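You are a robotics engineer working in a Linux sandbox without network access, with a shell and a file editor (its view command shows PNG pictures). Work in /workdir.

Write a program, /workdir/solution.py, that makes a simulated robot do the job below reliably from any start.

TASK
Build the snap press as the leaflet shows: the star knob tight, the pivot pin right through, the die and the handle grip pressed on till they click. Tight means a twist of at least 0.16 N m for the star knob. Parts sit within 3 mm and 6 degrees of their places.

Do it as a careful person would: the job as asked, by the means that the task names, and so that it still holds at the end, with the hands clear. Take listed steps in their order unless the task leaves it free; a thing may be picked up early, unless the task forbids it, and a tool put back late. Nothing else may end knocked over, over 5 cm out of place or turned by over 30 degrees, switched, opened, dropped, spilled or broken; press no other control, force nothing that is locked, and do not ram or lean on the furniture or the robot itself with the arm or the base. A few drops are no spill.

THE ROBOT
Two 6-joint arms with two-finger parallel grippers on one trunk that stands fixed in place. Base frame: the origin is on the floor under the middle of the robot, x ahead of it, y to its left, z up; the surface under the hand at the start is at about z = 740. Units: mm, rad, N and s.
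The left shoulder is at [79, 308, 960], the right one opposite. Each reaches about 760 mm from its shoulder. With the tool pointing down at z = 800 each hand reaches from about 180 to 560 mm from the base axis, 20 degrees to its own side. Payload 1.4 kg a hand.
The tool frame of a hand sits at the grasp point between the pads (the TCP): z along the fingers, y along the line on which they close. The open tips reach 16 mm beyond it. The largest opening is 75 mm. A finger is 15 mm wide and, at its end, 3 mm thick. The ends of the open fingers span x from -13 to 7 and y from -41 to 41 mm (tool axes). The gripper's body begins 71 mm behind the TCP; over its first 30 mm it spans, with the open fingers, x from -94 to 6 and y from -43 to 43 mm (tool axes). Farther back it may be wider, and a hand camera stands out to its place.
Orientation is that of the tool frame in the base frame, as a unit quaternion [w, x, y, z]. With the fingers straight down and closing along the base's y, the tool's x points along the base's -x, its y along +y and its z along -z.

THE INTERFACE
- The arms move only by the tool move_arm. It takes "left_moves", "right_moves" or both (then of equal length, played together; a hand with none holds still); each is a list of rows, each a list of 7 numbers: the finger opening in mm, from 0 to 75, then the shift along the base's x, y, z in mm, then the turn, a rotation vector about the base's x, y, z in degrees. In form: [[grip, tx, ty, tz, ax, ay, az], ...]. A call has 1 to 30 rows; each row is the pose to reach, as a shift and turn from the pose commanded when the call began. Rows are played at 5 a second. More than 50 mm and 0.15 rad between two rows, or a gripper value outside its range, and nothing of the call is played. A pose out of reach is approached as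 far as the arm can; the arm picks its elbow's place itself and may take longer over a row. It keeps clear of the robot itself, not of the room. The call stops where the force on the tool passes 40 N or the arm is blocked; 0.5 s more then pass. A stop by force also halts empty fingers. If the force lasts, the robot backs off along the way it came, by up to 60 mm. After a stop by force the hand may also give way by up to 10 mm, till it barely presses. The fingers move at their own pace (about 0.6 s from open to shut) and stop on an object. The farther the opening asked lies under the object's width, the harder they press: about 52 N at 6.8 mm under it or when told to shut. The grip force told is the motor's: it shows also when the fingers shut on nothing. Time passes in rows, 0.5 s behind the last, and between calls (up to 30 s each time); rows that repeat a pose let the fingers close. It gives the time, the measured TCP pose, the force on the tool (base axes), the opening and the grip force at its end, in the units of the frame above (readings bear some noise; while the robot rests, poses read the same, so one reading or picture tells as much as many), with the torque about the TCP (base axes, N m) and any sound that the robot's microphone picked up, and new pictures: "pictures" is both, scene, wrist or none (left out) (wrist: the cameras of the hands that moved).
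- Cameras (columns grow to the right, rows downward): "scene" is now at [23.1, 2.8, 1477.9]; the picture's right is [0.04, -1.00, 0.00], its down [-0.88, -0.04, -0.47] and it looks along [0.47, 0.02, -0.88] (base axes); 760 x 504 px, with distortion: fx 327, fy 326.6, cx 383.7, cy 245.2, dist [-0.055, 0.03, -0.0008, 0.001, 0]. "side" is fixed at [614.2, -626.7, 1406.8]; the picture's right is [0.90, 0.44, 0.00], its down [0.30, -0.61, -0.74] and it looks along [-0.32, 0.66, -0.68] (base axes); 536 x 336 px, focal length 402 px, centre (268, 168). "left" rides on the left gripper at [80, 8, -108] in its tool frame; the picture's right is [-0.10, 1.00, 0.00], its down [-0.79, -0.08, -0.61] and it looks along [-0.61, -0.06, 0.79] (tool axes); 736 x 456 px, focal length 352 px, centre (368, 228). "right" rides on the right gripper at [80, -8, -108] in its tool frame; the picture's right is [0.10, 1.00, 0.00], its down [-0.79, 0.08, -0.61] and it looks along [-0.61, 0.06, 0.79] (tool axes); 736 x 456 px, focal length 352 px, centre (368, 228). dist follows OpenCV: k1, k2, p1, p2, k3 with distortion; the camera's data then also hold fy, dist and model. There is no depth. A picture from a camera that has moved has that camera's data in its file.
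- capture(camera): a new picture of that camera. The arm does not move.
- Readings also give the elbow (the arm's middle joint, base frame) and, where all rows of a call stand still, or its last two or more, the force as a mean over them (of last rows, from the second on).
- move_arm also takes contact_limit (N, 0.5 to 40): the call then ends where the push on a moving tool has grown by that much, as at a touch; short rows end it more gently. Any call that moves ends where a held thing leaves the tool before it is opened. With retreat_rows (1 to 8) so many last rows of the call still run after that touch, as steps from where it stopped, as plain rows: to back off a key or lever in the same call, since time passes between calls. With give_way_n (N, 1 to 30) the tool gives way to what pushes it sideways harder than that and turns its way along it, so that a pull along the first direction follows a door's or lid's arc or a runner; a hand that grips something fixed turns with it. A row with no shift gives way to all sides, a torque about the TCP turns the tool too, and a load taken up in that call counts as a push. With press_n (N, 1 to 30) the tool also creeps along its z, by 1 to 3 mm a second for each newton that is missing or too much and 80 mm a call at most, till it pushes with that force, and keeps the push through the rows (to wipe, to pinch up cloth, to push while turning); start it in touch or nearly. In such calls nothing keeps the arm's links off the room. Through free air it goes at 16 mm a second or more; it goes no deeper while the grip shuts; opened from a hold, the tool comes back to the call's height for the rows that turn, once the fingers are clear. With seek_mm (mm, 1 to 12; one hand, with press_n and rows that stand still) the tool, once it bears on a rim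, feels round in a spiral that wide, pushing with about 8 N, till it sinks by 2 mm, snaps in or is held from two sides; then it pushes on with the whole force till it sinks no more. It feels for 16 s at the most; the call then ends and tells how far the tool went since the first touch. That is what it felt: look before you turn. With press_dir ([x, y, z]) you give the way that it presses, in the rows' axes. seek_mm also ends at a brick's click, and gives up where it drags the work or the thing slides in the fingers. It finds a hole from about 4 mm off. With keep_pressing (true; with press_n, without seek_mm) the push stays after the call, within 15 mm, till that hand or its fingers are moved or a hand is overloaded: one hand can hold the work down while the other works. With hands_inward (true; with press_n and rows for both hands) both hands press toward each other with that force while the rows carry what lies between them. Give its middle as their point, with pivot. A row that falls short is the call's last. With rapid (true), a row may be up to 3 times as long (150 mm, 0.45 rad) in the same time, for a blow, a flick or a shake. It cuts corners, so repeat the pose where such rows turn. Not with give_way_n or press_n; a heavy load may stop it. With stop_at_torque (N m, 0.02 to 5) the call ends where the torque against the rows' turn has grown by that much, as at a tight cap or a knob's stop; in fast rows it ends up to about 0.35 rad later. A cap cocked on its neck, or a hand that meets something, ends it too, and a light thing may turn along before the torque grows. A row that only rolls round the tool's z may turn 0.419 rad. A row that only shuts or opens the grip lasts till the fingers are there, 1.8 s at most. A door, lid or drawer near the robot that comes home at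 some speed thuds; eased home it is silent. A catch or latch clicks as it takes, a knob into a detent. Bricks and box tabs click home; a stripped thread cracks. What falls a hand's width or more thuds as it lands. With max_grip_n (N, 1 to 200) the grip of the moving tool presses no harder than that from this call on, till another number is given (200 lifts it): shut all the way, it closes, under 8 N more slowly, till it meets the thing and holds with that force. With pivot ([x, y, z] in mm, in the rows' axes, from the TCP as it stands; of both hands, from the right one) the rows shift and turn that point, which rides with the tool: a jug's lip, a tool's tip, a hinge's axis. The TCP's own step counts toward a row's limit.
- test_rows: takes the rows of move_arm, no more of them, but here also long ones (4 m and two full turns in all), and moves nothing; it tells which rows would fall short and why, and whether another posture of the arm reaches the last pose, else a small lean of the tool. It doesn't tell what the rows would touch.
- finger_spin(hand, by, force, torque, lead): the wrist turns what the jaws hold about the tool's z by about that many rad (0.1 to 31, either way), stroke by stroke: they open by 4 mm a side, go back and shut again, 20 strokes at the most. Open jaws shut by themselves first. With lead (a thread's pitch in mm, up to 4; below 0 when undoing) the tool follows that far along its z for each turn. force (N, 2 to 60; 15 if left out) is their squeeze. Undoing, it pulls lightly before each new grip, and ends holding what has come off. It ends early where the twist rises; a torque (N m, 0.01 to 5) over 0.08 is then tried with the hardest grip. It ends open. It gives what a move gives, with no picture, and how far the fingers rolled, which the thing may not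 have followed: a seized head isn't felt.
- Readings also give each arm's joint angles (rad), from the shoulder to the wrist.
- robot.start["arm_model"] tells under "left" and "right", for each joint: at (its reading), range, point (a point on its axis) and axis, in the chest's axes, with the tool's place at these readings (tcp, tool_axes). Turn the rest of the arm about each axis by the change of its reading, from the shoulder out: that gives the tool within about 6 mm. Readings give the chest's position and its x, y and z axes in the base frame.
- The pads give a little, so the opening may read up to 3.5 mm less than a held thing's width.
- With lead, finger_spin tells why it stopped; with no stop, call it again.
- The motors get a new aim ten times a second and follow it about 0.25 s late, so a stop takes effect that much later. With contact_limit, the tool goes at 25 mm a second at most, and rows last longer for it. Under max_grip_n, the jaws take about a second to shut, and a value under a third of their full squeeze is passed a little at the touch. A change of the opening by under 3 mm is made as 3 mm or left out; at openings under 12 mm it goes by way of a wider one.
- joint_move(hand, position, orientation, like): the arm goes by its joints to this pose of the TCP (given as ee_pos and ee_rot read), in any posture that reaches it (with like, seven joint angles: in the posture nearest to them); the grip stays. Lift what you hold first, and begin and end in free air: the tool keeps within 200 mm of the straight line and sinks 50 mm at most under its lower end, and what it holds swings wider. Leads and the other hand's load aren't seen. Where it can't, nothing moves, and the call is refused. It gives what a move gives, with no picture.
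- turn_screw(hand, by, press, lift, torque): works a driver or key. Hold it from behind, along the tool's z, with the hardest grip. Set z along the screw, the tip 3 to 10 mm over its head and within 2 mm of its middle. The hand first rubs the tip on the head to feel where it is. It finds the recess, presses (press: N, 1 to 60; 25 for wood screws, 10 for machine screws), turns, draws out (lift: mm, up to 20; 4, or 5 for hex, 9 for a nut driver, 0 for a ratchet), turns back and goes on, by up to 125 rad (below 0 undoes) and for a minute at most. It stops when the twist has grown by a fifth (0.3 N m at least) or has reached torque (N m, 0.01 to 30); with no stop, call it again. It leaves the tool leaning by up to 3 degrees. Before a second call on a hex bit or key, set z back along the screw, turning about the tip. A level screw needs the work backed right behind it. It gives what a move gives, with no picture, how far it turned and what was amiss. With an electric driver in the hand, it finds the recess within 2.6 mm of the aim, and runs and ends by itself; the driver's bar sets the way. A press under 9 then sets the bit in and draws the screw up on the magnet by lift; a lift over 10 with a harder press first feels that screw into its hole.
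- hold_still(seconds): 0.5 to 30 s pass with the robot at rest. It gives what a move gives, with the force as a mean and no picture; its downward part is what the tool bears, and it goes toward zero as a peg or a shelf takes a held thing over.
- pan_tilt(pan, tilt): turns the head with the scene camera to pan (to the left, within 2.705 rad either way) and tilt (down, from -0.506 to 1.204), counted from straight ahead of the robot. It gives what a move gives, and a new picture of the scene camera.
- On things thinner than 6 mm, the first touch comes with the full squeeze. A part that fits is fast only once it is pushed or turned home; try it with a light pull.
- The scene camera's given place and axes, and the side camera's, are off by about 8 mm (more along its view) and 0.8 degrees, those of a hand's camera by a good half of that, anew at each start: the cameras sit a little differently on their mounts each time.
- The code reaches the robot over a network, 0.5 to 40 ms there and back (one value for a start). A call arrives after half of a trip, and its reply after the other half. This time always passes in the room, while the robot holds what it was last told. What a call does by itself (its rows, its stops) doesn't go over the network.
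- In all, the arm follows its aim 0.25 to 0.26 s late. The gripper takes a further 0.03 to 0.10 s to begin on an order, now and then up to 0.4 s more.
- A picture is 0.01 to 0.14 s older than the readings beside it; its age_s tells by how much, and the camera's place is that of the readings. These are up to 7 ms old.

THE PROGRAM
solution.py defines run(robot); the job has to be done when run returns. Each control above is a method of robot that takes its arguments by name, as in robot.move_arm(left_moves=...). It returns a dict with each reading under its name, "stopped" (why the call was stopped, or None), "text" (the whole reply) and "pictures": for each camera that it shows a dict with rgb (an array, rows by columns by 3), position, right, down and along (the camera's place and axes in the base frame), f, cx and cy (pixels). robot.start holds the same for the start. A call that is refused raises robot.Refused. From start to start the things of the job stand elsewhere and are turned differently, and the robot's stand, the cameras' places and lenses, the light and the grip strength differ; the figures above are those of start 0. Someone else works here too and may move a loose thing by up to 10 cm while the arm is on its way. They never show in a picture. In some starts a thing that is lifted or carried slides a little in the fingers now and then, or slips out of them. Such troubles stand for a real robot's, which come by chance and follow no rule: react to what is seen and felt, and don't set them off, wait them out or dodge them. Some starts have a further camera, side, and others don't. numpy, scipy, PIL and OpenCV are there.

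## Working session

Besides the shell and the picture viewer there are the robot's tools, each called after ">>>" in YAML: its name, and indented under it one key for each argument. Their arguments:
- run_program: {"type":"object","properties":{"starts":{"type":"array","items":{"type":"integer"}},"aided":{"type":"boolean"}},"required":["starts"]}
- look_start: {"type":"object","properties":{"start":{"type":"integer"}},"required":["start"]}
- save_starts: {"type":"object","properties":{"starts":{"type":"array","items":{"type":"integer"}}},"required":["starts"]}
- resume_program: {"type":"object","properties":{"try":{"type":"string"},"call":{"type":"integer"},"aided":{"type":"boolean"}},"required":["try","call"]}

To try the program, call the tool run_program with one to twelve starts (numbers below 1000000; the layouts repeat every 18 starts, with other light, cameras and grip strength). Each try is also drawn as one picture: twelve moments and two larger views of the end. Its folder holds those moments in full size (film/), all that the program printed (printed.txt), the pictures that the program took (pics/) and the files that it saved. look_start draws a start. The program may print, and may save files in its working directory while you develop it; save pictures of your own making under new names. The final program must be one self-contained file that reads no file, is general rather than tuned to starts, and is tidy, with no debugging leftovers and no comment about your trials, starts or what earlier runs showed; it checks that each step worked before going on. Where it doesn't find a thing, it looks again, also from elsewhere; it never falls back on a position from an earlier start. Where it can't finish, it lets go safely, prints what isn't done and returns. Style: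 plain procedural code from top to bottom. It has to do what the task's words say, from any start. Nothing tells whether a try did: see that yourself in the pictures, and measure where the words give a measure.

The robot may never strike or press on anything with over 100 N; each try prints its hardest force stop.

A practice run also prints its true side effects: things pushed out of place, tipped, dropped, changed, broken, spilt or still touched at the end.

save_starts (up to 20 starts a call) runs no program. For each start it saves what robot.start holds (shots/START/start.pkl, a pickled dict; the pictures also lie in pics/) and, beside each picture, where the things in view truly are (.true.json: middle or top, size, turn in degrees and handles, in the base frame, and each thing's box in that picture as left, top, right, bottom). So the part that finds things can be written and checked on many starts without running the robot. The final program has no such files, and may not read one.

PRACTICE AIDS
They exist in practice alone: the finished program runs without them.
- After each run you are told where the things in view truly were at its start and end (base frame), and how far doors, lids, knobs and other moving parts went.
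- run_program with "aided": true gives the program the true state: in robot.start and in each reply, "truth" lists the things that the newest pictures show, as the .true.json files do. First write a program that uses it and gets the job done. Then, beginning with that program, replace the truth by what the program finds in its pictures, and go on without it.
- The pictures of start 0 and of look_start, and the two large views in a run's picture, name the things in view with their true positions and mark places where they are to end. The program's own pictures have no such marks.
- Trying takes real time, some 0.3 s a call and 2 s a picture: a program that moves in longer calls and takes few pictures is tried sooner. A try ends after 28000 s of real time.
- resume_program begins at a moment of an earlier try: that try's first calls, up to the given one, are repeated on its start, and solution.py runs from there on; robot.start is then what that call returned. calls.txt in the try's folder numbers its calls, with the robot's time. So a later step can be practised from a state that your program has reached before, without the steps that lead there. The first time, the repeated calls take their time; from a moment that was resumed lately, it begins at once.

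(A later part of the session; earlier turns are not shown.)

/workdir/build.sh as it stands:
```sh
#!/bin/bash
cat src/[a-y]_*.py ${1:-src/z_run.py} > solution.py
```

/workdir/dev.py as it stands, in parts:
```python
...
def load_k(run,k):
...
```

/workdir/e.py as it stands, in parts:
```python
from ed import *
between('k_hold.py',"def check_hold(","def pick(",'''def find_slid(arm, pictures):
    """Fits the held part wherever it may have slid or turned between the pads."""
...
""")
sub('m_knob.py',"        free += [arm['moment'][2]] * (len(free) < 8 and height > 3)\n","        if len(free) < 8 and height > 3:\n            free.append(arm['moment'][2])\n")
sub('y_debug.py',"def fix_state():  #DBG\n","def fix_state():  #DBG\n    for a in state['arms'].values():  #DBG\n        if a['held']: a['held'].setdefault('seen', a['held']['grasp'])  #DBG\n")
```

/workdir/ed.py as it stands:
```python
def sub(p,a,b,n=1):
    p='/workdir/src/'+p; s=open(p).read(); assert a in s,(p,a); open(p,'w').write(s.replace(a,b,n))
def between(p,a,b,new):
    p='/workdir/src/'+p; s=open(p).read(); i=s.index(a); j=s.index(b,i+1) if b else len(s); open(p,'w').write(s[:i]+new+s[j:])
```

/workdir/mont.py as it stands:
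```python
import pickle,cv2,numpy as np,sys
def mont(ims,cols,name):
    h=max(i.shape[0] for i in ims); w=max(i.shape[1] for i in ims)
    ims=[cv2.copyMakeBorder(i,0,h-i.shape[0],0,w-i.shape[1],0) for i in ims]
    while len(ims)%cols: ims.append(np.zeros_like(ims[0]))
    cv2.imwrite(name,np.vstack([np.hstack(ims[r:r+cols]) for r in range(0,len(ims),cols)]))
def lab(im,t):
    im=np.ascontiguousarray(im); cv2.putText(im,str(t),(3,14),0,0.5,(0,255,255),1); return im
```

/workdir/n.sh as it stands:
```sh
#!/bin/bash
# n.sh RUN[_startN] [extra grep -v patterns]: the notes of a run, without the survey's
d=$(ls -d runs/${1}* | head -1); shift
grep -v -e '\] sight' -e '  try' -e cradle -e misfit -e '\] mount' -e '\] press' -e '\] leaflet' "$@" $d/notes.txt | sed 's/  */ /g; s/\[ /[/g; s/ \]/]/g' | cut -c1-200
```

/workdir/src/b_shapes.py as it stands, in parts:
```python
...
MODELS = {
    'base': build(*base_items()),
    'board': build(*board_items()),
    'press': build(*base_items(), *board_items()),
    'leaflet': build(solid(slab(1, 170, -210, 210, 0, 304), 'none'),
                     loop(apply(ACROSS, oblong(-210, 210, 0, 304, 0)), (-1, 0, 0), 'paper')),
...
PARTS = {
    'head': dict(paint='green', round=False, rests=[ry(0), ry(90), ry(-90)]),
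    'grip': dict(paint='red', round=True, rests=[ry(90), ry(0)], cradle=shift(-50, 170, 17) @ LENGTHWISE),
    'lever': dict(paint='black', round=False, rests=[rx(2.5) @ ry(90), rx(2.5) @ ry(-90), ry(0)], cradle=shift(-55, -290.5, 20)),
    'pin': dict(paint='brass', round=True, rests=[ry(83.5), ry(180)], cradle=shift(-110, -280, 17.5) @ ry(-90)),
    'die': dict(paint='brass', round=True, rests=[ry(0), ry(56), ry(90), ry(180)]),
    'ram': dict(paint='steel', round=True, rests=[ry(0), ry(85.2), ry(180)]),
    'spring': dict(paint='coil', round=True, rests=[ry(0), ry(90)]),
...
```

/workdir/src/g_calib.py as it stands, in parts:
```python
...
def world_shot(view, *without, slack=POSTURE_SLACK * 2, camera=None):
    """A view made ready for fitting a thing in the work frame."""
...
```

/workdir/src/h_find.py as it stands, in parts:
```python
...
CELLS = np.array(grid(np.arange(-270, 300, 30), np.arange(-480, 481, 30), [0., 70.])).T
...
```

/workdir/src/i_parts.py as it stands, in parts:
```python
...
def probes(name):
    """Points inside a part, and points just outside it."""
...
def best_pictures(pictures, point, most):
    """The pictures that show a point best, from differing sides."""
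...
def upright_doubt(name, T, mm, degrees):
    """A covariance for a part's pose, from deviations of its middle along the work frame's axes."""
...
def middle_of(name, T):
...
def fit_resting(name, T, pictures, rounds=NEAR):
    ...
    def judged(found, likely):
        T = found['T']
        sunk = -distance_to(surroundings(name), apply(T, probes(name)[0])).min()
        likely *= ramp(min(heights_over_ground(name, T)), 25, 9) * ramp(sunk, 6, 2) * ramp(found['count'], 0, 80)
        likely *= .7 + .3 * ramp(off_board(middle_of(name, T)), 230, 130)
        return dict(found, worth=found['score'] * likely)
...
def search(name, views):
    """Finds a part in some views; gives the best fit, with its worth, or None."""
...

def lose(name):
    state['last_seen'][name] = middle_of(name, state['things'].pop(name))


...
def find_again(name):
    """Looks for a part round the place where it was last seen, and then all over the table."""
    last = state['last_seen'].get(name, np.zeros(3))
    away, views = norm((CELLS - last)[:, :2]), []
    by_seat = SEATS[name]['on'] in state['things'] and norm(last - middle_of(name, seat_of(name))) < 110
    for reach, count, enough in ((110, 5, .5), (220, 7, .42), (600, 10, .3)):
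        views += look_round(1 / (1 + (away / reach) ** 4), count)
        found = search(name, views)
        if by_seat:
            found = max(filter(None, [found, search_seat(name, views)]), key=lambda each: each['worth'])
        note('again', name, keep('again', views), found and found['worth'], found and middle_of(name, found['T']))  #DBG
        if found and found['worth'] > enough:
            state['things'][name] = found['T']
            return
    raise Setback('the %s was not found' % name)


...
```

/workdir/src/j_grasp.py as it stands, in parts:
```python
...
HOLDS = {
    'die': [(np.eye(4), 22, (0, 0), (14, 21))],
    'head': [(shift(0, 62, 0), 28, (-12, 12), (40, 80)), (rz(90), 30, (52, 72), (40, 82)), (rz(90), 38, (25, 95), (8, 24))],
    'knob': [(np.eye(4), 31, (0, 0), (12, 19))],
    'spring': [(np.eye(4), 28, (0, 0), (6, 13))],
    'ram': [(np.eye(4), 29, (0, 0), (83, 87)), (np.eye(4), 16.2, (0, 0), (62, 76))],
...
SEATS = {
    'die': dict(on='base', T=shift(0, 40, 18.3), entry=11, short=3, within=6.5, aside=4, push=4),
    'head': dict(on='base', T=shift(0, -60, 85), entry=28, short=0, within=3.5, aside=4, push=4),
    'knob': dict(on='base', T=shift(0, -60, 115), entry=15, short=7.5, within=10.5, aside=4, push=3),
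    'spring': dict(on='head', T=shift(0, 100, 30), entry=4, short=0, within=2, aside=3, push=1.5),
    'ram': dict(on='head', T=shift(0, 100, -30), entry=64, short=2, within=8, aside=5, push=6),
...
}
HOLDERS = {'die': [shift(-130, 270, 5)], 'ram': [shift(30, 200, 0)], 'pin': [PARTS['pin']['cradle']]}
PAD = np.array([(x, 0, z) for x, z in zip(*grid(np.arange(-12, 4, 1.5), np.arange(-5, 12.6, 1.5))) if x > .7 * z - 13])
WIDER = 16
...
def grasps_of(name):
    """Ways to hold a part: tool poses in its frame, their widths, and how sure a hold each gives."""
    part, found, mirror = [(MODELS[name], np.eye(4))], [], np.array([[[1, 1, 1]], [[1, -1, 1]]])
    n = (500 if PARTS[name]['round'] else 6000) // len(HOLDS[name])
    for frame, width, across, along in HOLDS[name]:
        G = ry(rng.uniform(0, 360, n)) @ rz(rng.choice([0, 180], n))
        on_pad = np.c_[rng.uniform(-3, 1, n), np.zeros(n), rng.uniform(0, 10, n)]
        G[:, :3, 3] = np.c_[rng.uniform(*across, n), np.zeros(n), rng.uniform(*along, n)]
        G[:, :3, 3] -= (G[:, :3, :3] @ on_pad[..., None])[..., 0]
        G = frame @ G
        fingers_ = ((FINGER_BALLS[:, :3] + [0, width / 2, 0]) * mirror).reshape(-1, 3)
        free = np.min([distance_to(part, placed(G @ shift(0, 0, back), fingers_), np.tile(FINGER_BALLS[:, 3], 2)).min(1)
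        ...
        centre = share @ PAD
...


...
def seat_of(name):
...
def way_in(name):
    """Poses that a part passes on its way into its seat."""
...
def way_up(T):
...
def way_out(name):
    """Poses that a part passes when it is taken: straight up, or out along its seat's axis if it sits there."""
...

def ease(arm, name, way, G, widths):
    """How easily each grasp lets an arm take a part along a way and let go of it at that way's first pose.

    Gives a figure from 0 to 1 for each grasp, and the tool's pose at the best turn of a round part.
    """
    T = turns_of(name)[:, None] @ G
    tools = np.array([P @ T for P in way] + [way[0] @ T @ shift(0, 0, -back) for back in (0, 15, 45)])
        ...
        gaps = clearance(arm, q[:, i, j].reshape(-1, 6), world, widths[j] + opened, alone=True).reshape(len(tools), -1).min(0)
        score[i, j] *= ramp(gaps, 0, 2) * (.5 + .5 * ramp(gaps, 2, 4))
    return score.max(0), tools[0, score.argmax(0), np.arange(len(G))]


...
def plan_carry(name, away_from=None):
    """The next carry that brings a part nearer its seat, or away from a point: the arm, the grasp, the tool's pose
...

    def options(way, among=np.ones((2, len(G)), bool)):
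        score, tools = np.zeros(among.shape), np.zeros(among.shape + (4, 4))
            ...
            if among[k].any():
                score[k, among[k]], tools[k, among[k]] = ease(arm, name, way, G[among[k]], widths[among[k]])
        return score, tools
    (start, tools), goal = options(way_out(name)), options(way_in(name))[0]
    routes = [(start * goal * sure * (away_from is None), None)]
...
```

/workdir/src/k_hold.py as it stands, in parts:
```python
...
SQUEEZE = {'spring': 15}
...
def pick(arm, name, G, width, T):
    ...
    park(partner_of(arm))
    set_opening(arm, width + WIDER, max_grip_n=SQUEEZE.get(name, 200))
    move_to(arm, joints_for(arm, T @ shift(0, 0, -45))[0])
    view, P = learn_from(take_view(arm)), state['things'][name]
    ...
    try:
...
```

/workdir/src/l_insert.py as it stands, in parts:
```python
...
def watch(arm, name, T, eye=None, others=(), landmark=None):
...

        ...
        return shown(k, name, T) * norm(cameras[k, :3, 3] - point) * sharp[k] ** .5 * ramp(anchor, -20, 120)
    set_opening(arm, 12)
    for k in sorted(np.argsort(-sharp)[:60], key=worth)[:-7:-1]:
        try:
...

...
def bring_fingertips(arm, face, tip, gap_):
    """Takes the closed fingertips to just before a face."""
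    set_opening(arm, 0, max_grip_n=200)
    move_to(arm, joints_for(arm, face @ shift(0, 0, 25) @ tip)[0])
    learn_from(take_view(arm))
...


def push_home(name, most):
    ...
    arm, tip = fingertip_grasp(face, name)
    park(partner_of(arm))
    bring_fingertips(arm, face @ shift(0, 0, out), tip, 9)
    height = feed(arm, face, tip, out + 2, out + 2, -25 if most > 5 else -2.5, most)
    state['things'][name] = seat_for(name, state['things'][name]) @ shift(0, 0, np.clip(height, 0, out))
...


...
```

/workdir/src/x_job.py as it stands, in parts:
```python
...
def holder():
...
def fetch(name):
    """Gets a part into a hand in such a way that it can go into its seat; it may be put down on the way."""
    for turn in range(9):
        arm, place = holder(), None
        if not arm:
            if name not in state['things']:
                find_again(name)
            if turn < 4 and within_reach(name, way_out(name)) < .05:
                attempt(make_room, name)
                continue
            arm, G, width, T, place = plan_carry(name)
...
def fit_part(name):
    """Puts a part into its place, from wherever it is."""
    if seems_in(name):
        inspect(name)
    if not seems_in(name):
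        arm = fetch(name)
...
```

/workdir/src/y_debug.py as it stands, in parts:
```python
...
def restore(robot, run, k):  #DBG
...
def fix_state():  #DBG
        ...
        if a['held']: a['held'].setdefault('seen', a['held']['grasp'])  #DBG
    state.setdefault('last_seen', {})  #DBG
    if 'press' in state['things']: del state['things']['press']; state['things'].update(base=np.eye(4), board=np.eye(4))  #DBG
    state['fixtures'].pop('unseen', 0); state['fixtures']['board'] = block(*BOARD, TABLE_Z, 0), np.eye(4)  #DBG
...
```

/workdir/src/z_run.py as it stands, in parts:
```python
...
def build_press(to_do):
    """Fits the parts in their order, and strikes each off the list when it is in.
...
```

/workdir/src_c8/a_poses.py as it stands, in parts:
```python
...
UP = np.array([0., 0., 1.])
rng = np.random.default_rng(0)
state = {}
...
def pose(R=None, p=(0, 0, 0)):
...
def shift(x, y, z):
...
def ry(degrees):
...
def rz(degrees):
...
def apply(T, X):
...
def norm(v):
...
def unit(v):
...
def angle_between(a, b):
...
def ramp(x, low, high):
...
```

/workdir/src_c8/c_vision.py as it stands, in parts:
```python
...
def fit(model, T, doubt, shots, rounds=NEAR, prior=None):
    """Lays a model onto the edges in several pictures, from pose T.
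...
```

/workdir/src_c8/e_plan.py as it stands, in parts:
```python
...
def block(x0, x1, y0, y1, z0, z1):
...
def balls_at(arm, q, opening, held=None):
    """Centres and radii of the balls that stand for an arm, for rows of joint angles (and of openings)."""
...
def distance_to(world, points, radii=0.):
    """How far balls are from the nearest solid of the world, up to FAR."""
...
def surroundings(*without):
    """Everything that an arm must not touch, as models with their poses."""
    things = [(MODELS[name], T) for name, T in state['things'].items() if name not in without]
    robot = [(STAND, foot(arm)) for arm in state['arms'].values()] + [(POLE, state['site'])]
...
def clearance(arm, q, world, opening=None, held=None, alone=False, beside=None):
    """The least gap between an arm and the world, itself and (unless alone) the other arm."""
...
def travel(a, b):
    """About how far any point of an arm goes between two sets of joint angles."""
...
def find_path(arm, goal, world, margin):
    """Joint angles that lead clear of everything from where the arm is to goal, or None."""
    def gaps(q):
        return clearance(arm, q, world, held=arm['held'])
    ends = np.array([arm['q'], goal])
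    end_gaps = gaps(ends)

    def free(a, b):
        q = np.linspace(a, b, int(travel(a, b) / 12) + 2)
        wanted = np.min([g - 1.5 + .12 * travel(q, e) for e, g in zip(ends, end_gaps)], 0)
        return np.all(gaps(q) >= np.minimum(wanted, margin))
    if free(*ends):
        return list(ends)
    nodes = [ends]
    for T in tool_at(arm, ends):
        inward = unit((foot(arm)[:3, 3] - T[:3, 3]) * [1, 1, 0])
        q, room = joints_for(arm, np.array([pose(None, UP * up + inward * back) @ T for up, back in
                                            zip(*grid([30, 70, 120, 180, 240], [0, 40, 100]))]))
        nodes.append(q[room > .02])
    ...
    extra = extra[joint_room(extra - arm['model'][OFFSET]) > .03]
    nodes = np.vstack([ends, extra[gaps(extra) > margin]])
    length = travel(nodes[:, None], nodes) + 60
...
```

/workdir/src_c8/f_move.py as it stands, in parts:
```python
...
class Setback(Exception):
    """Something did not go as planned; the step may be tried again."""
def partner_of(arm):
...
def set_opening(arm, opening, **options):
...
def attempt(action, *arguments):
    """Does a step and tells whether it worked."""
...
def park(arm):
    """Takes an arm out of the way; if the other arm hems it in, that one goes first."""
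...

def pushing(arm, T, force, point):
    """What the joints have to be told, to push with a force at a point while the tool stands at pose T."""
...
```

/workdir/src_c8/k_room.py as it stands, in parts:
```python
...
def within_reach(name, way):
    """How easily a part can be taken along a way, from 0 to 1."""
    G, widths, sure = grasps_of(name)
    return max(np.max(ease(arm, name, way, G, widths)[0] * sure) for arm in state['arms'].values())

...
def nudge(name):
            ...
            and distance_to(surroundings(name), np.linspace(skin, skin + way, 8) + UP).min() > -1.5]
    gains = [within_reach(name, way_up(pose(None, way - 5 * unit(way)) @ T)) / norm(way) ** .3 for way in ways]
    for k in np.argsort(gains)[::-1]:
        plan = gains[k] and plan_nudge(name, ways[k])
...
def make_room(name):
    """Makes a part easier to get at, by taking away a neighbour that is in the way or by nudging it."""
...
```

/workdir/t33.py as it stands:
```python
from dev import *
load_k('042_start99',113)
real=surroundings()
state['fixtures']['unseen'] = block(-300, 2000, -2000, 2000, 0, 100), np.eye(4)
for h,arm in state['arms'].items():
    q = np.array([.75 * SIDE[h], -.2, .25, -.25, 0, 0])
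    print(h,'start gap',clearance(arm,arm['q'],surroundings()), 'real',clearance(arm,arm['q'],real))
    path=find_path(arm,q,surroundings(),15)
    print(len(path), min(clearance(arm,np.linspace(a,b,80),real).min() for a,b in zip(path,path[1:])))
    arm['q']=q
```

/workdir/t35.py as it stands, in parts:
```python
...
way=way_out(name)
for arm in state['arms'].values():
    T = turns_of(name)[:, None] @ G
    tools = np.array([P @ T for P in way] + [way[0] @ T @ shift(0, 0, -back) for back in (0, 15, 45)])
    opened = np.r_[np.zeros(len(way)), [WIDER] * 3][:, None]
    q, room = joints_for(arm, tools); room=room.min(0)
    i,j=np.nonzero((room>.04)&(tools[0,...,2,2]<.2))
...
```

```bash
cd /workdir; cp -r src src_c9; python3 - <<'E'
from ed import sub
# A: holders
sub('b_shapes.py', """rests=[ry(0), ry(56), ry(90), ry(180)]),""", """rests=[ry(0), ry(56), ry(90), ry(180)], cradle=shift(-130, 270, 5)),""")
sub('b_shapes.py', """rests=[ry(0), ry(85.2), ry(180)]),""", """rests=[ry(0), ry(85.2), ry(180)], cradle=shift(30, 200, 0)),""")
sub('j_grasp.py', """HOLDERS = {'die': [shift(-130, 270, 5)], 'ram': [shift(30, 200, 0)], 'pin': [PARTS['pin']['cradle']]}""",
 """HOLDERS = {name: [PARTS[name]['cradle']] for name in ('die', 'ram', 'pin')}      # cradles that a part may be put into""")
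sub('i_parts.py', """        sunk = -distance_to(surroundings(name), apply(T, probes(name)[0])).min()
""", """        cradled = 'cradle' in PARTS[name] and norm((T - PARTS[name]['cradle'])[:3, 3]) < 6
        sunk = 0 if cradled else -distance_to(surroundings(name), apply(T, probes(name)[0])).min()
""")
# B: the relaxed margin holds only for the things that the arm is in
sub('e_plan.py', '''    def gaps(q):
        return clearance(arm, q, world, held=arm['held'])
    ends = np.array([arm['q'], goal])
    end_gaps = gaps(ends)

    def free(a, b):
        q = np.linspace(a, b, int(travel(a, b) / 12) + 2)
        wanted = np.min([g - 1.5 + .12 * travel(q, e) for e, g in zip(ends, end_gaps)], 0)
''', '''    ends = np.array([arm['q'], goal])
    balls = balls_at(arm, ends, arm['opening'], arm['held'])
    touched = [distance_to([item], *balls).min() < 1 for item in world]
    groups = [[item for item, t in zip(world, touched) if not t]] + [[item] for item, t in zip(world, touched) if t]

    def gaps(q):
        """The gaps to the world: first to most of it, then to each thing that is touched at an end of the way."""
        return np.array([clearance(arm, q, group, held=arm['held'], alone=k > 0) for k, group in enumerate(groups)])
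    end_gaps = gaps(ends).T[..., None]

    def free(a, b):
        q = np.linspace(a, b, int(travel(a, b) / 12) + 2)
        wanted = np.min([g - 1.5 + .12 * travel(q, e) for e, g in zip(ends, end_gaps)], 0)
''')
sub('e_plan.py', "extra[gaps(extra) > margin]", "extra[gaps(extra).min(0) > margin]")
sub('e_plan.py', "balls = balls_at(arm, ends, arm['opening'], arm['held'])\n    touched = [distance_to([item], *balls).min() < 1 for item in world]",
    "centres, radii = balls_at(arm, ends, arm['opening'], arm['held'])\n    touched = [distance_to([item], centres[:, :-3], radii[:-3]).min() < 1 for item in world]")
# ghosts
sub('e_plan.py', '''    """Everything that an arm must not touch, as models with their poses."""
    things = [(MODELS[name], T) for name, T in state['things'].items() if name not in without]''',
 '''    """Everything that an arm must not touch, as models with their poses; a lost part counts where it was last seen."""
    things = [(MODELS[name], T) for name, T in {**state['last_seen'], **state['things']}.items() if name not in without]''')
sub('i_parts.py', '''def lose(name):
    state['last_seen'][name] = middle_of(name, state['things'].pop(name))
''', '''def lose(name, fall=0):
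    state['last_seen'][name] = shift(0, 0, -fall) @ state['things'].pop(name)
''')
sub('f_move.py', "            lose(name)\n", "            lose(name, fall=300)\n")
sub('i_parts.py', '''    last = state['last_seen'].get(name, np.zeros(3))
    away, views = norm((CELLS - last)[:, :2]), []
    by_seat = SEATS[name]['on'] in state['things'] and norm(last - middle_of(name, seat_of(name))) < 110
''', '''    last = middle_of(name, state['last_seen'].get(name, np.eye(4)))
    away, views = norm((CELLS - last)[:, :2]), []
    by_seat = SEATS[name]['on'] in state['things'] and norm((last - middle_of(name, seat_of(name)))[:2]) < 90
''')
sub('i_parts.py', '''            state['things'][name] = found['T']
            return
    raise Setback('the %s was not found' % name)''', '''            state['things'][name] = found['T']
            state['last_seen'].pop(name, None)
            return
    raise Setback('the %s was not found' % name)''')
sub('i_parts.py', '''    state['fixtures']['unseen'] = block(-300, 2000, -2000, 2000, 0, 100), np.eye(4)
    try:
        for arm in state['arms'].values():
            park(arm)
''', '''    for arm in state['arms'].values():
        park(arm)
    state['fixtures']['unseen'] = block(-300, 2000, -2000, 2000, 0, 100), np.eye(4)
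    try:
''')
# C: fingers
sub('f_move.py', '''def pushing(arm''', '''def ready_fingers(arm, opening, **options):
    """Sets empty fingers to an opening; the arm is parked first if they would touch something where they are."""
    openings = np.linspace(arm['opening'], opening, 6)
    if opening != arm['opening'] and clearance(arm, [arm['q']] * 6, surroundings(), openings, alone=True).min() < 5:
        park(arm)
    set_opening(arm, opening, **options)


def pushing(arm''')
sub('l_insert.py', "    set_opening(arm, 12)\n", "    ready_fingers(arm, 12)\n")
sub('l_insert.py', "    set_opening(arm, 0, max_grip_n=200)\n", "    ready_fingers(arm, 0, max_grip_n=200)\n")
sub('k_hold.py', "    set_opening(arm, width + WIDER, max_grip_n=SQUEEZE.get(name, 200))\n", "    ready_fingers(arm, width + WIDER, max_grip_n=SQUEEZE.get(name, 200))\n")
sub('k_room.py', "    set_opening(arm, 0, max_grip_n=200)\n", "    ready_fingers(arm, 0, max_grip_n=200)\n")
sub('m_knob.py', "    park(partner_of(arm))\n    set_opening(arm, 46)\n", "    park(partner_of(arm))\n    ready_fingers(arm, 46)\n")
# D: grasps
sub('j_grasp.py', "    n = (500 if PARTS[name]['round'] else 6000) // len(HOLDS[name])\n", "    n = (800 if PARTS[name]['round'] else 6000) // len(HOLDS[name])\n")
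sub('j_grasp.py', "np.zeros(n), rng.uniform(0, 10, n)]", "np.zeros(n), rng.uniform(0, 11.5, n)]")
sub('j_grasp.py', "        G = frame @ G\n", "        G = rz(rng.uniform(0, 15, n) * PARTS[name]['round']) @ frame @ G\n")
sub('j_grasp.py', '''def ease(arm, name, way, G, widths):''', '''def ease(arm, name, way, G, widths, graze=0):''')
sub('j_grasp.py', '''    Gives a figure from 0 to 1 for each grasp, and the tool's pose at the best turn of a round part.
''', '''    Gives a figure from 0 to 1 for each grasp, and the tool's pose at the best turn of a round part.
    As a last resort the hand may brush against things by up to graze mm.
''')
sub('j_grasp.py', "ramp(gaps, 0, 2) * (.5 + .5 * ramp(gaps, 2, 4))", "ramp(gaps, -graze, 2) ** (1 + graze / 2) * (.5 + .5 * ramp(gaps, 2, 4))")
sub('j_grasp.py', "def options(way, among=np.ones((2, len(G)), bool)):", "def options(way, among=np.ones((2, len(G)), bool), graze=0):")
sub('j_grasp.py', "ease(arm, name, way, G[among[k]], widths[among[k]])", "ease(arm, name, way, G[among[k]], widths[among[k]], graze)")
sub('j_grasp.py', "options(way_out(name)), options(way_in(name))[0]", "options(way_out(name), graze=3), options(way_in(name))[0]")
sub('k_room.py', "ease(arm, name, way, G, widths)[0]", "ease(arm, name, way, G, widths, graze=3)[0]")
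sub('k_room.py', '''    gains = [within_reach(name, way_up(pose(None, way - 5 * unit(way)) @ T)) / norm(way) ** .3 for way in ways]
''', '''    gains = [max(within_reach(name, way_up(pose(None, way - 5 * unit(way)) @ T)) - .1, 0) / norm(way) ** .3 for way in ways]
''')
sub('x_job.py', '''    for turn in range(9):
        arm, place = holder(), None
''', '''    may_clear = True
    for turn in range(9):
        arm, place = holder(), None
''')
sub('x_job.py', '''            if turn < 4 and within_reach(name, way_out(name)) < .05:
                attempt(make_room, name)
''', '''            if may_clear and within_reach(name, way_out(name)) < .05:
                may_clear = attempt(make_room, name) and turn < 3
''')
sub('x_job.py', '''    """Puts a part into its place, from wherever it is."""
''', '''    """Puts a part into its place, from wherever it is."""
    if name not in state['things'] and not holder():
        find_again(name)
''')
sub('y_debug.py', "    state.setdefault('last_seen', {})  #DBG\n", "    state['last_seen'] = {n: T if np.ndim(T) == 2 else pose(None, T - MODELS[n]['middle'] - 300 * UP) for n, T in state.get('last_seen', {}).items() if n not in state['things']}  #DBG\n")
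E
python3 t33.py; python3 t35.py | head -16; time python3 t16.py 12,16,9,10 ram
```

```text
left start gap [40.] real [40.]
2 40.0
right start gap [-31.26] real [40.]
3 14.813698851419993
(array([101., 132.,   2.]), 85, -2.0) (array([-161.,  369.,    2.]), 85, 45.0) (array([ 88., -65.,  45.]), 0, -128.0) (array([-153.,   63.,   45.]), 0, 153.0)
357 (array([16.2, 29. ]), array([104, 253]))
left 1177
0.5 w 29.0 sure 0.29 room 0.13 z [ 0.01 -0.6  -0.8 ] y [-1.   -0.05  0.02] {'board': np.float64(0.5), 'leaflet': np.float64(3.7), 'fboard': np.float64(1.2)}
-1.0 w 16.2 sure 0.53 room 0.06 z [-0.01 -0.49 -0.87] y [-1.   -0.05  0.04] {'board': np.float64(7.2), 'leaflet': np.float64(6.4), 'ftable': np.float64(6.6), 'fboard': np.float64(-1.0)}
-1.2 w 29.0 sure 0.28 room 0.16 z [ 0.04 -0.39 -0.92] y [-1.   -0.06 -0.02] {'ftable': np.float64(7.8), 'fboard': np.float64(-1.2)}
-2.0 w 16.2 sure 0.36 room 0.32 z [ 0.09 -0.6  -0.8 ] y [-1.   -0.06 -0.07] {'board': np.float64(-2.0), 'ftable': np.float64(7.7), 'fboard': np.float64(-1.3)}
-2.2 w 29.0 sure 0.39 room 0.17 z [ 0.03 -0.52 -0.85] y [-1.   -0.06 -0.  ] {'board': np.float64(1.6), 'ftable': np.float64(6.8), 'fboard': np.float64(-2.2)}
-2.4 w 16.2 sure 0.38 room 0.35 z [ 0.11 -0.51 -0.85] y [-0.99 -0.06 -0.09] {'board': np.float64(-2.4), 'ftable': np.float64(6.8), 'fboard': np.float64(-2.2)}
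-2.4 w 29.0 sure 0.31 room 0.08 z [-0.   -0.53 -0.85] y [-1.   -0.05  0.04] {'board': np.float64(2.7), 'leaflet': np.float64(5.2), 'ftable': np.float64(5.1), 'fboard': np.float64(-2.4)}
-2.6 w 29.0 sure 0.38 room 0.21 z [ 0.06 -0.4  -0.91] y [-1.   -0.06 -0.04] {'board': np.float64(7.6), 'ftable': np.float64(6.4), 'fboard': np.float64(-2.6)}
-2.8 w 29.0 sure 0.43 room 0.06 z [-0.01 -0.48 -0.88] y [-1.   -0.05  0.04] {'board': np.float64(7.1), 'ftable': np.float64(4.6), 'fboard': np.float64(-2.8)}
-2.8 w 29.0 sure 0.43 room 0.11 z [ 0.02 -0.42 -0.91] y [-1.   -0.06  0.01] {'ftable': np.float64(5.9), 'fboard': np.float64(-2.8)}
-3.0 w 16.2 sure 0.37 room 0.3 z [ 0.09 -0.35 -0.93] y [-1.   -0.06 -0.08] {'ftable': np.float64(6.0), 'fboard': np.float64(-3.0)}
-3.0 w 29.0 sure 0.41 room 0.09 z [ 0.04 -0.2  -0.98] y [-1.   -0.06 -0.03] {'ftable': np.float64(6.0), 'fboard': np.float64(-3.0)}
right 649
die 746 (array([22.]), array([746])) 0.84 0.1
head 3116 (array([28., 30., 38.]), array([1088,  892, 1136])) 0.99 0.6
knob 797 (array([31.]), array([797])) 1.0 0.7
spring 789 (array([28.]), array([789])) 1.0 0.7
ram 365 (array([16.2, 29. ]), array([ 93, 272])) 0.96 0.8
lever 3113 (array([10.9, 11.4, 24. ]), array([1669,  670,  774])) 1.0 1.2
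pin 706 (array([15.]), array([706])) 0.87 1.2
grip 657 (array([23.]), array([657])) 1.0 1.3Traceback (most recent call last):
  File "/workdir/t16.py", line 7, in <module>
    load_state(r)
    ~~~~~~~~~~^^^
  File "/workdir/dev.py", line 40, in load_state
    state.clear(); state.update(pickle.load(open(f'/workdir/states/{r}.pkl','rb'))); refresh()
                                                                                     ~~~~~~~^^
  File "/workdir/dev.py", line 37, in refresh
    fix_state()
    ~~~~~~~~~^^
  File "/workdir/src/y_debug.py", line 53, in fix_state
    if np.ndim(v['load']) == 0: v['load'] = np.array([0, 0, 0, v['load']])  #DBG
               ~^^^^^^^^
KeyError: 'load'

real	0m1.734s
user	0m2.609s
sys	0m0.224s
```

```bash
cd /workdir; python3 - <<'E'
from ed import sub
sub('y_debug.py', "if np.ndim(v['load']) == 0: v['load'] = np.array([0, 0, 0, v['load']])", "if np.ndim(v.get('load', 0)) == 0: v['load'] = np.array([0, 0, 0, v.get('load', 0)])")
sub('j_grasp.py', "    n = (800 if PARTS[name]['round'] else 6000) // len(HOLDS[name])\n", "    n = 700 if PARTS[name]['round'] else 6000 // len(HOLDS[name])\n")
E
time python3 t16.py 12,16,9,10 ram 2>&1 | cut -c1-200; cat > t36.py <<'E'
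from dev import *
np.set_printoptions(precision=2,suppress=True,linewidth=200)
load_k('042_start102',101)
t0=time.time(); print(within_reach('ram',way_out('ram')), time.time()-t0)
t0=time.time()
try: make_room('ram')
except Setback as e: print(e, time.time()-t0)
t0=time.time(); plan_carry('ram'); print(time.time()-t0)
E
python3 t36.py
```

```text
die 651 (array([22.]), array([651])) 0.84 0.1
head 3107 (array([28., 30., 38.]), array([1104,  893, 1110])) 0.99 0.7
knob 697 (array([31.]), array([697])) 1.0 0.7
spring 689 (array([28.]), array([689])) 1.0 0.8
ram 614 (array([16.2, 29. ]), array([167, 447])) 0.97 0.8
lever 3049 (array([10.9, 11.4, 24. ]), array([1624,  674,  751])) 1.0 1.3
pin 614 (array([15.]), array([614])) 0.85 1.3
grip 1189 (array([23.]), array([1189])) 1.0 1.4
layout 12 [499.  54. 754.]
plan ram left [-119.57  -44.66    7.84] score 0.01 start 0.05 goal 0.0 sure 0.36 w 16.2 lean 32.63 best [0.06 0.  ] [0.7 0. ]
plan ram left direct score 0.16 start 0.89 goal 0.7 sure 0.25 w 29.0 lean 8.08 best [1. 1.] [0.7 0. ]
layout 16 [480.  52. 740.]
plan ram left direct score 0.18 start 1.0 goal 0.7 sure 0.25 w 29.0 lean 3.82 best [1. 0.] [0.7 0. ]
layout 9 [528.  51. 757.]
plan ram left direct score 0.08 start 0.59 goal 0.36 sure 0.39 w 29.0 lean 72.9 best [0.59 1.  ] [0.82 0.  ]
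layout 10 [467. 159. 751.]
plan ram left direct score 0.14 start 1.0 goal 0.44 sure 0.31 w 29.0 lean 61.69 best [1. 1.] [0.7 0. ]
0.030546880467061346 1.2566654682159424
no hand gets at the ram 6.111492395401001
plan ram left [-106.97  -78.82    7.84] score 0.0 start 0.06 goal 0.0 sure 0.29 w 29.0 lean 25.9 best [0.1 0. ] [0.93 0.  ]
3.574756383895874
real	0m11.425s
user	0m18.788s
sys	0m0.574s
```

```bash
cd /workdir; cat body.py; cat > body.py <<'E'


def run(robot):
    restore(robot, '042_start102', 100)
    build_press(['ram'])
    for arm in state['arms'].values():
        attempt(park, arm)
E
./build.sh body.py
```

```text
def empty_hands():
    for _ in range(4):
        if holder():
            attempt(put_down, holder(), None)


def build_press(to_do):
    """Fits the parts in their order, and strikes each off the list when it is in.

    After every second setback the part is laid down, and the part that may be barring its way is checked again.
    """
    barred_by = {'ram': 'spring', 'pin': 'lever'}
    setbacks = dict.fromkeys(to_do, 0)
    while to_do and max(setbacks.values()) < 9:
        name = to_do[0]
        if attempt(fit_part, name):
            to_do.pop(0)
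            continue
        setbacks[name] += 1
        if all([attempt(park, arm) for arm in state['arms'].values()]):
            follow_press()
        if setbacks[name] % 2 == 0:
            if seems_in(name) and name != 'knob':
                attempt(fetch, name)
            empty_hands()
            if name in barred_by and not seems_in(name):
                to_do.insert(0, barred_by[name])


def run(robot):
    restore(robot, '039_start91', 137); old_gaze('039_start91')
    for arm in state['arms'].values(): attempt(park, arm)
    follow_press()
    build_press(['grip', 'pin'])
    for arm in state['arms'].values(): attempt(park, arm)
```

>>> resume_program:
  try: "042_start102"
  call: 875

```text
start 102: the program crashed; ended at 1321 s after 0 calls; force stops 0; side effects: none; picture: runs/043_start102/film.png
truly, at the start (base frame, mm): press head middle [321.0, -7.0, 792.0], turned 24.0 degrees; return spring middle [351.0, 276.0, 759.0], turned -105.0 degrees; press ram middle [586.0, 181.0, 751.0], turned -2.0 degrees; press lever middle [430.0, -187.0, 769.0], turned 83.0 degrees; pivot pin middle [350.0, -230.0, 767.0], turned -90.0 degrees; lower die middle [340.0, 373.0, 761.0], turned -36.0 degrees; star knob middle [299.0, -93.0, 760.0], turned 38.0 degrees; handle grip middle [435.0, 270.0, 766.0], turned 177.0 degrees; snap press work board middle [435.0, 50.0, 759.0], turned -90.0 degrees; snap press base middle [485.0, 52.0, 814.0], turned -90.0 degrees
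truly, at the end (base frame, mm): press head middle [471.0, 39.0, 877.0], turned -82.0 degrees; return spring middle [463.0, 90.0, 874.0], turned 98.0 degrees; press ram middle [586.0, 181.0, 751.0], turned -1.0 degrees; press lever middle [430.0, -187.0, 769.0], turned 79.0 degrees; pivot pin middle [350.0, -230.0, 767.0], turned -90.0 degrees; lower die middle [465.0, 89.0, 779.0], turned 116.0 degrees; star knob middle [478.0, -10.0, 875.0], turned 87.0 degrees; handle grip middle [435.0, 270.0, 766.0], turned 177.0 degrees; snap press base middle [470.0, 52.0, 814.0], turned -82.0 degrees; snap press work board middle [435.0, 50.0, 759.0], turned -90.0 degrees; snap press leaflet middle [745.0, 123.0, 873.0], turned -81.0 degrees
truly, parts that move: pink mailer right lid wing turns from 90 (shut) to 0 (open) degrees: 0 at the start, 0 to 0 on the way, 0 at the end
Traceback (most recent call last):
  File "solution.py", line 2575, in run
    build_press(['ram'])
    ^^^^^^^^^^^
NameError: name 'build_press' is not defined. Did you mean: 'find_press'?
```

```bash
cd /workdir; python3 - <<'E'
s=open('src/z_run.py').read()
if 'def empty_hands' in s:
    i=s.index('\n\ndef run(robot)')
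    open('src/x_job.py','a').write(s[:i]); open('src/z_run.py','w').write(s[i:])
E
cat src/z_run.py; tail -32 src/x_job.py | head -12; cat body.py; ./build.sh body.py; grep -c "def build_press" solution.py
```

```text
def run(robot):
    robot = Counting(robot)  #DBG
    set_up(robot)
    to_do = list(SEATS) + ['pin']      # the pin is checked once more after the grip has been pressed on
    if attempt(take_stock):
        build_press(to_do)
    empty_hands()
    for arm in state['arms'].values():
        attempt(park, arm)
    print('Not done: ' + ', '.join(dict.fromkeys(to_do)) if to_do else 'The press is built.')
            raise Setback('the %s has not stayed in its seat' % name)
    finish(name)
    note('DONE', name, keep('done'), six(miss_of(name)), state['clicked'])  #DBG


def empty_hands():
    for _ in range(4):
        if holder():
            attempt(put_down, holder(), None)


def build_press(to_do):


def run(robot):
    restore(robot, '042_start102', 100)
    build_press(['ram'])
    for arm in state['arms'].values():
        attempt(park, arm)
1
```

>>> resume_program:
  try: "042_start102"
  call: 875

```text
start 102: the program ran to its end; ended at 1528 s after 148 calls; force stops 0; side effects: none; picture: runs/044_start102/film.png
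truly, at the start (base frame, mm): press head middle [321.0, -7.0, 792.0], turned 24.0 degrees; return spring middle [351.0, 276.0, 759.0], turned -105.0 degrees; press ram middle [586.0, 181.0, 751.0], turned -2.0 degrees; press lever middle [430.0, -187.0, 769.0], turned 83.0 degrees; pivot pin middle [350.0, -230.0, 767.0], turned -90.0 degrees; lower die middle [340.0, 373.0, 761.0], turned -36.0 degrees; star knob middle [299.0, -93.0, 760.0], turned 38.0 degrees; handle grip middle [435.0, 270.0, 766.0], turned 177.0 degrees; snap press work board middle [435.0, 50.0, 759.0], turned -90.0 degrees; snap press base middle [485.0, 52.0, 814.0], turned -90.0 degrees
truly, at the end (base frame, mm): press head middle [471.0, 39.0, 877.0], turned -82.0 degrees; return spring middle [464.0, 90.0, 874.0], turned 97.0 degrees; press ram middle [464.0, 89.0, 850.0], turned -105.0 degrees; press lever middle [430.0, -187.0, 769.0], turned 78.0 degrees; pivot pin middle [350.0, -230.0, 767.0], turned -90.0 degrees; lower die middle [465.0, 89.0, 779.0], turned 116.0 degrees; star knob middle [478.0, -10.0, 875.0], turned 87.0 degrees; handle grip middle [435.0, 270.0, 766.0], turned 177.0 degrees; coiled strap middle [361.0, 631.0, 749.0], turned 90.0 degrees; folded orange pouch middle [460.0, 615.0, 749.0], turned -96.0 degrees
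Setback: no hand gets at the ram
```

```bash
cd /workdir; ./n.sh 044 -e feed -e anchor | cut -c1-190
```

```text
[712 1] restored 875 [array([0., 0., 0., -0., 0., 0.]), array([-0., -0., -0., 0., -0., -0.])]
[712 8] SETBACK no hand gets at the ram k101@875
[712 12] plan ram left [-106.97 -78.82 7.84] score 0.0 start 0.06 goal 0.0 sure 0.29 w 29.0 lean 25.9 best [0.1 0.] [0.93 0.]
[716 12] last look ram k102@880 0.81 99 [-0.63 0.52 0.04]
[728 12] bears left [0.5 -0.2 -1.2 0. 0.1 -0.1] [-2.9 1.2 2.7]
[730 12] at grasp [0.2 0.8 -3.1 1. 0.1 0.6] [-2.2 -0.6 -0.3] 27.5
[731 12] hold ram k103@896 w 27.5 score 0.68 91 [-1.1 -0.1 0. -0.1 0.4 0.4] F [10.5 -0.38 -2.7]
[731 12] put down ram [-106.97 -78.82 7.84] 0.69 0
[733 13] hold ram k104@899 w 27.4 score 0.79 89 [-1.9 -0. 0.9 -0.1 0.8 0.2] F [1.1 -0.8 -1.8]
[760 13] eased [-0.3 -0. -0.7 0.3 0.3 0.] [-1. 0.3 -2.]
[760 13] down [2.1 0.1 1.2 0.2 -0.6 0.3] [-1. 0.3 -2.]
[763 13] lies 0.28 [-0.9 2. -3.3 2.9 1.7 -2.3]
[778 20] again ram k105@955 0.55 [-117.47 -34.44 11.08]
[778 22] plan ram left direct score 0.14 start 0.95 goal 0.46 sure 0.31 w 29.0 lean 25.27 best [1. 1.] [0.93 0.]
[780 22] last look ram k106@958 0.54 63 [0.63 -0.91 0.08]
[785 22] at grasp [-0.8 1.5 0.2 -0.3 0.2 -0.] [-0.5 -0.4 0.6] 27.5
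[786 22] hold ram k107@965 w 27.5 score 0.72 59 [0.6 0.1 -0.6 0.7 -0.1 1.3] F [-0.6 -0.5 -3.5]
[788 22] hold ram k108@968 w 27.5 score 0.69 62 [1.1 0.1 -0.8 0.7 0. 1.2] F [0.2 0.3 -1.4]
[790 24] watch [-143.36 -1.01 60.62] own [-3.89 57.98 216.51] 1117
[794 24] hold ram k109@976 w 27.5 score 0.7 60 [1.2 0.1 -1. 0.6 -0.1 1.2] F [-0.5 -0.3 -2.2]
[794 24] receiver head 0.52 212 [0.1 -0.1 0.1 -0.1 -0.2 0.2]
[794 24] measure ram k110@977 0.7 [63, 139] [0.73 0.7] by [0.9 -5.2 1.5 -1.7 -0.1 0.1] seat [4.5 -1.2 87.6 -0.5 -1.2 0.] sd [0.25 0.75 0.33]
[796 24] hold ram k111@980 w 27.5 score 0.67 60 [1.1 0.1 -0.9 0.6 -0.1 1.2] F [-2.4 -1. -1.7]
[796 24] receiver head 0.52 209 [0.1 -0.1 0.1 -0.1 -0.2 0.1]
[796 25] measure ram k112@981 0.77 [60, 143] [0.74 0.81] by [0.6 -0.1 -0.3 0. -0. -0.] seat [0.5 0.2 85.9 -0.1 -0.1 -0.] sd [0.24 0.66 0.29]
[798 25] hold ram k113@984 w 27.5 score 0.65 59 [1.5 0.1 -0.8 0.5 -2.4 1.] F [-0.8 0.3 -1.4]
[798 25] receiver head 0.53 214 [0.1 -0.1 0. -0.2 -0.3 0.1]
[798 25] measure ram k114@985 0.74 [59, 127] [0.72 0.78] by [-0.3 0.7 -0.1 0.3 0.1 -0.1] seat [-0.1 0.1 74.2 -0.1 0.4 -0.] sd [0.23 0.42 0.32]
[798 25] hold ram k115@986 w 27.5 score 0.69 57 [1.4 0. -0.7 0.5 -2.5 0.9] F [-0.8 0.3 -1.4]
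[800 26] watch [12.39 -171.72 89.16] own [-141.99 -2.24 57.7] 1115
[800 27] receiver head 0.58 345 [-0. -0.2 0.1 -0.2 -0.4 -0.]
[800 27] measure ram k116@991 0.72 [62, 129, 101] [0.74 0.74 0.71] by [-0. 0.2 -0.3 -0.2 -0.1 0.2] seat [-0.5 0.2 73.8 0. 0.2 0.] sd [0.23 0.3 0.24]
[823 27] eased [-1.1 1.3 3.5 0.4 0.6 -0.] [1.29 -1.55 -1.21]
[823 27] hold ram k117@1015 w 27.5 score 0.67 48 [1. 0.1 -1.4 -0. 0.4 -0.] F [1.7 1.1 -1.2]
[823 27] receiver head 0.53 223 [-0.4 0.2 -0. 0.2 -0.2 -0.1]
[823 27] measure ram k118@1016 0.68 [49, 10] [0.73 0.69] by [-1.3 1.6 0.8 1.3 1.2 -0.1] seat [-3.2 -2.1 3.8 -1.7 2. 0.] sd [2.98 1.16 0.5]
[826 27] receiver head 0.57 201 [-0.5 -0.2 -0.1 -0.1 -0.2 0.1]
[826 27] measure ram k119@1021 0.62 [47, 7] [0.68 0.54] by [-2. -0.8 -4.1 -0.1 1.2 0.1] seat [-0.9 -3.4 0.7 -2.6 0.5 0.] sd [2.51 2.56 0.53]
[826 27] DONE ram k120@1021 [-3.5 -0. 0.7 -0.1 2.6 -0.] False
```

View /workdir/runs/044_start102/film.png

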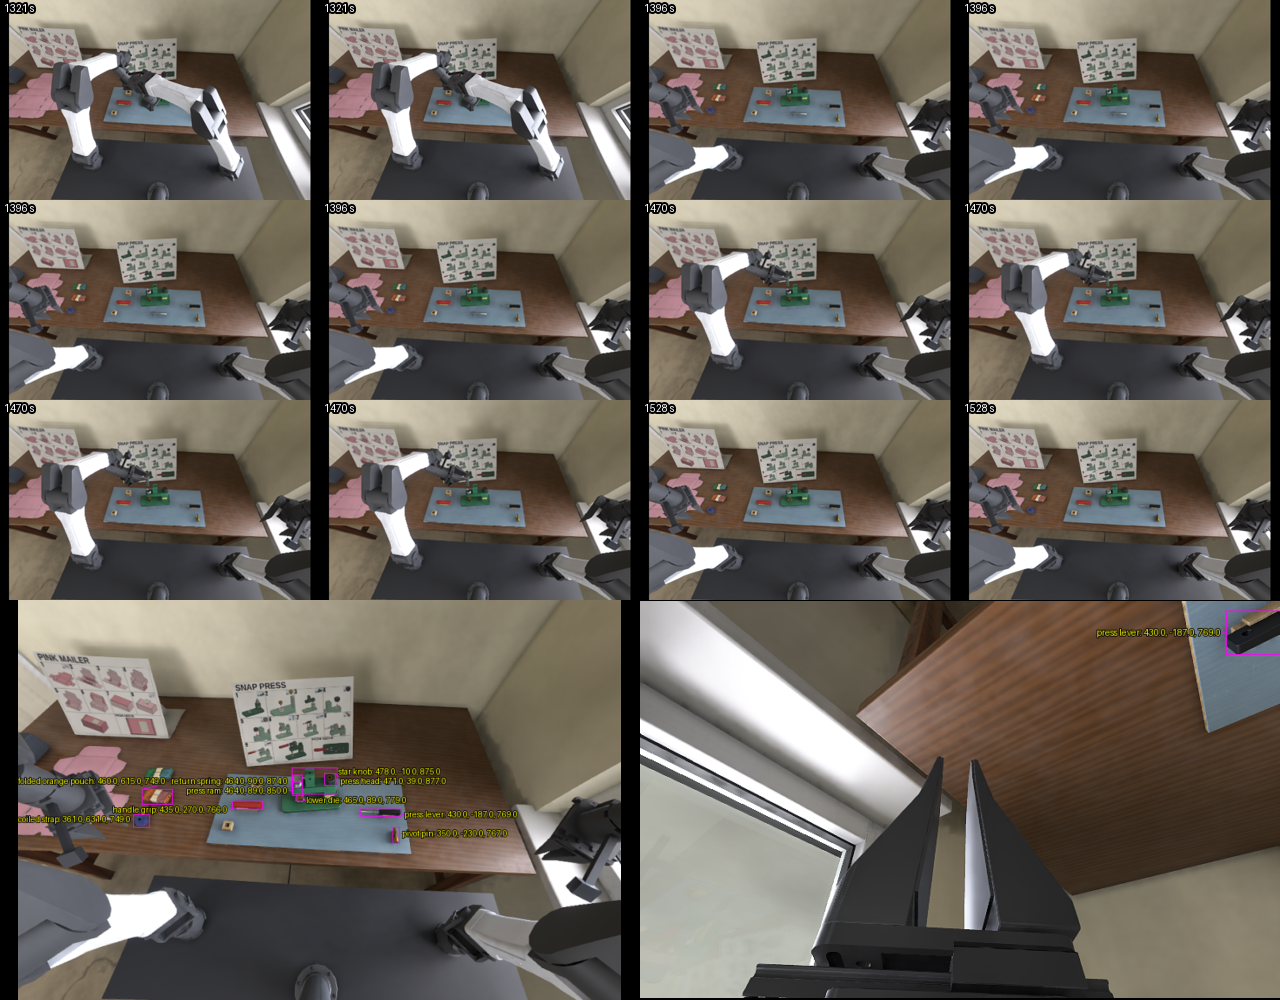

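```bash
cd /workdir; cat > t37.py <<'E'
from dev import *
import dev
np.set_printoptions(precision=2,suppress=True,linewidth=200)
for run,k in [('042_start99',71),('042_start100',69)]:
    views=load_k(run,k)[0]
    f=search('ram',views); print(run,f['worth'],middle_of('ram',f['T']),angle_between(UP,f['T'][:3,2]))
for d in sorted(glob.glob('runs/039*')+glob.glob('runs/042*')):
    views=load_k(d[5:],1)[0]
    for name in ('ram','die'):
        T=PARTS[name]['cradle']; pictures=[world_shot(v,name) for v in views]
        found = fit(MODELS[name], T, upright_doubt(name, T, (2, 2, .7), 1.5), best_pictures(pictures, middle_of(name, T), 8))
        print(d,name,round(found['score'],2),end='  ')
    print()
E
python3 t37.py 2>&1 | grep -v '  try'
```

```text
  cradle ram 0.59
042_start99 0.7378205501268008 [ 29.66 199.61  44.76] 0.24475137401227418
  cradle ram 0.65
042_start100 0.8022112794697339 [ 32.72 197.63  44.91] 5.947893589207124
runs/039_start90 ram 0.09  runs/039_start90 die 0.02  
runs/039_start91 ram 0.05  runs/039_start91 die 0.04  
runs/039_start92 ram 0.09  runs/039_start92 die 0.03  
runs/039_start93 ram 0.07  runs/039_start93 die 0.03  
runs/042_start100 ram 0.08  runs/042_start100 die 0.06  
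runs/042_start102 ram 0.13  runs/042_start102 die 0.02  
runs/042_start96 ram 0.05  runs/042_start96 die 0.04  
runs/042_start99 ram 0.04  runs/042_start99 die 0.03  
```

```bash
cd /workdir; ./build.sh
```

```text
(no output)
```

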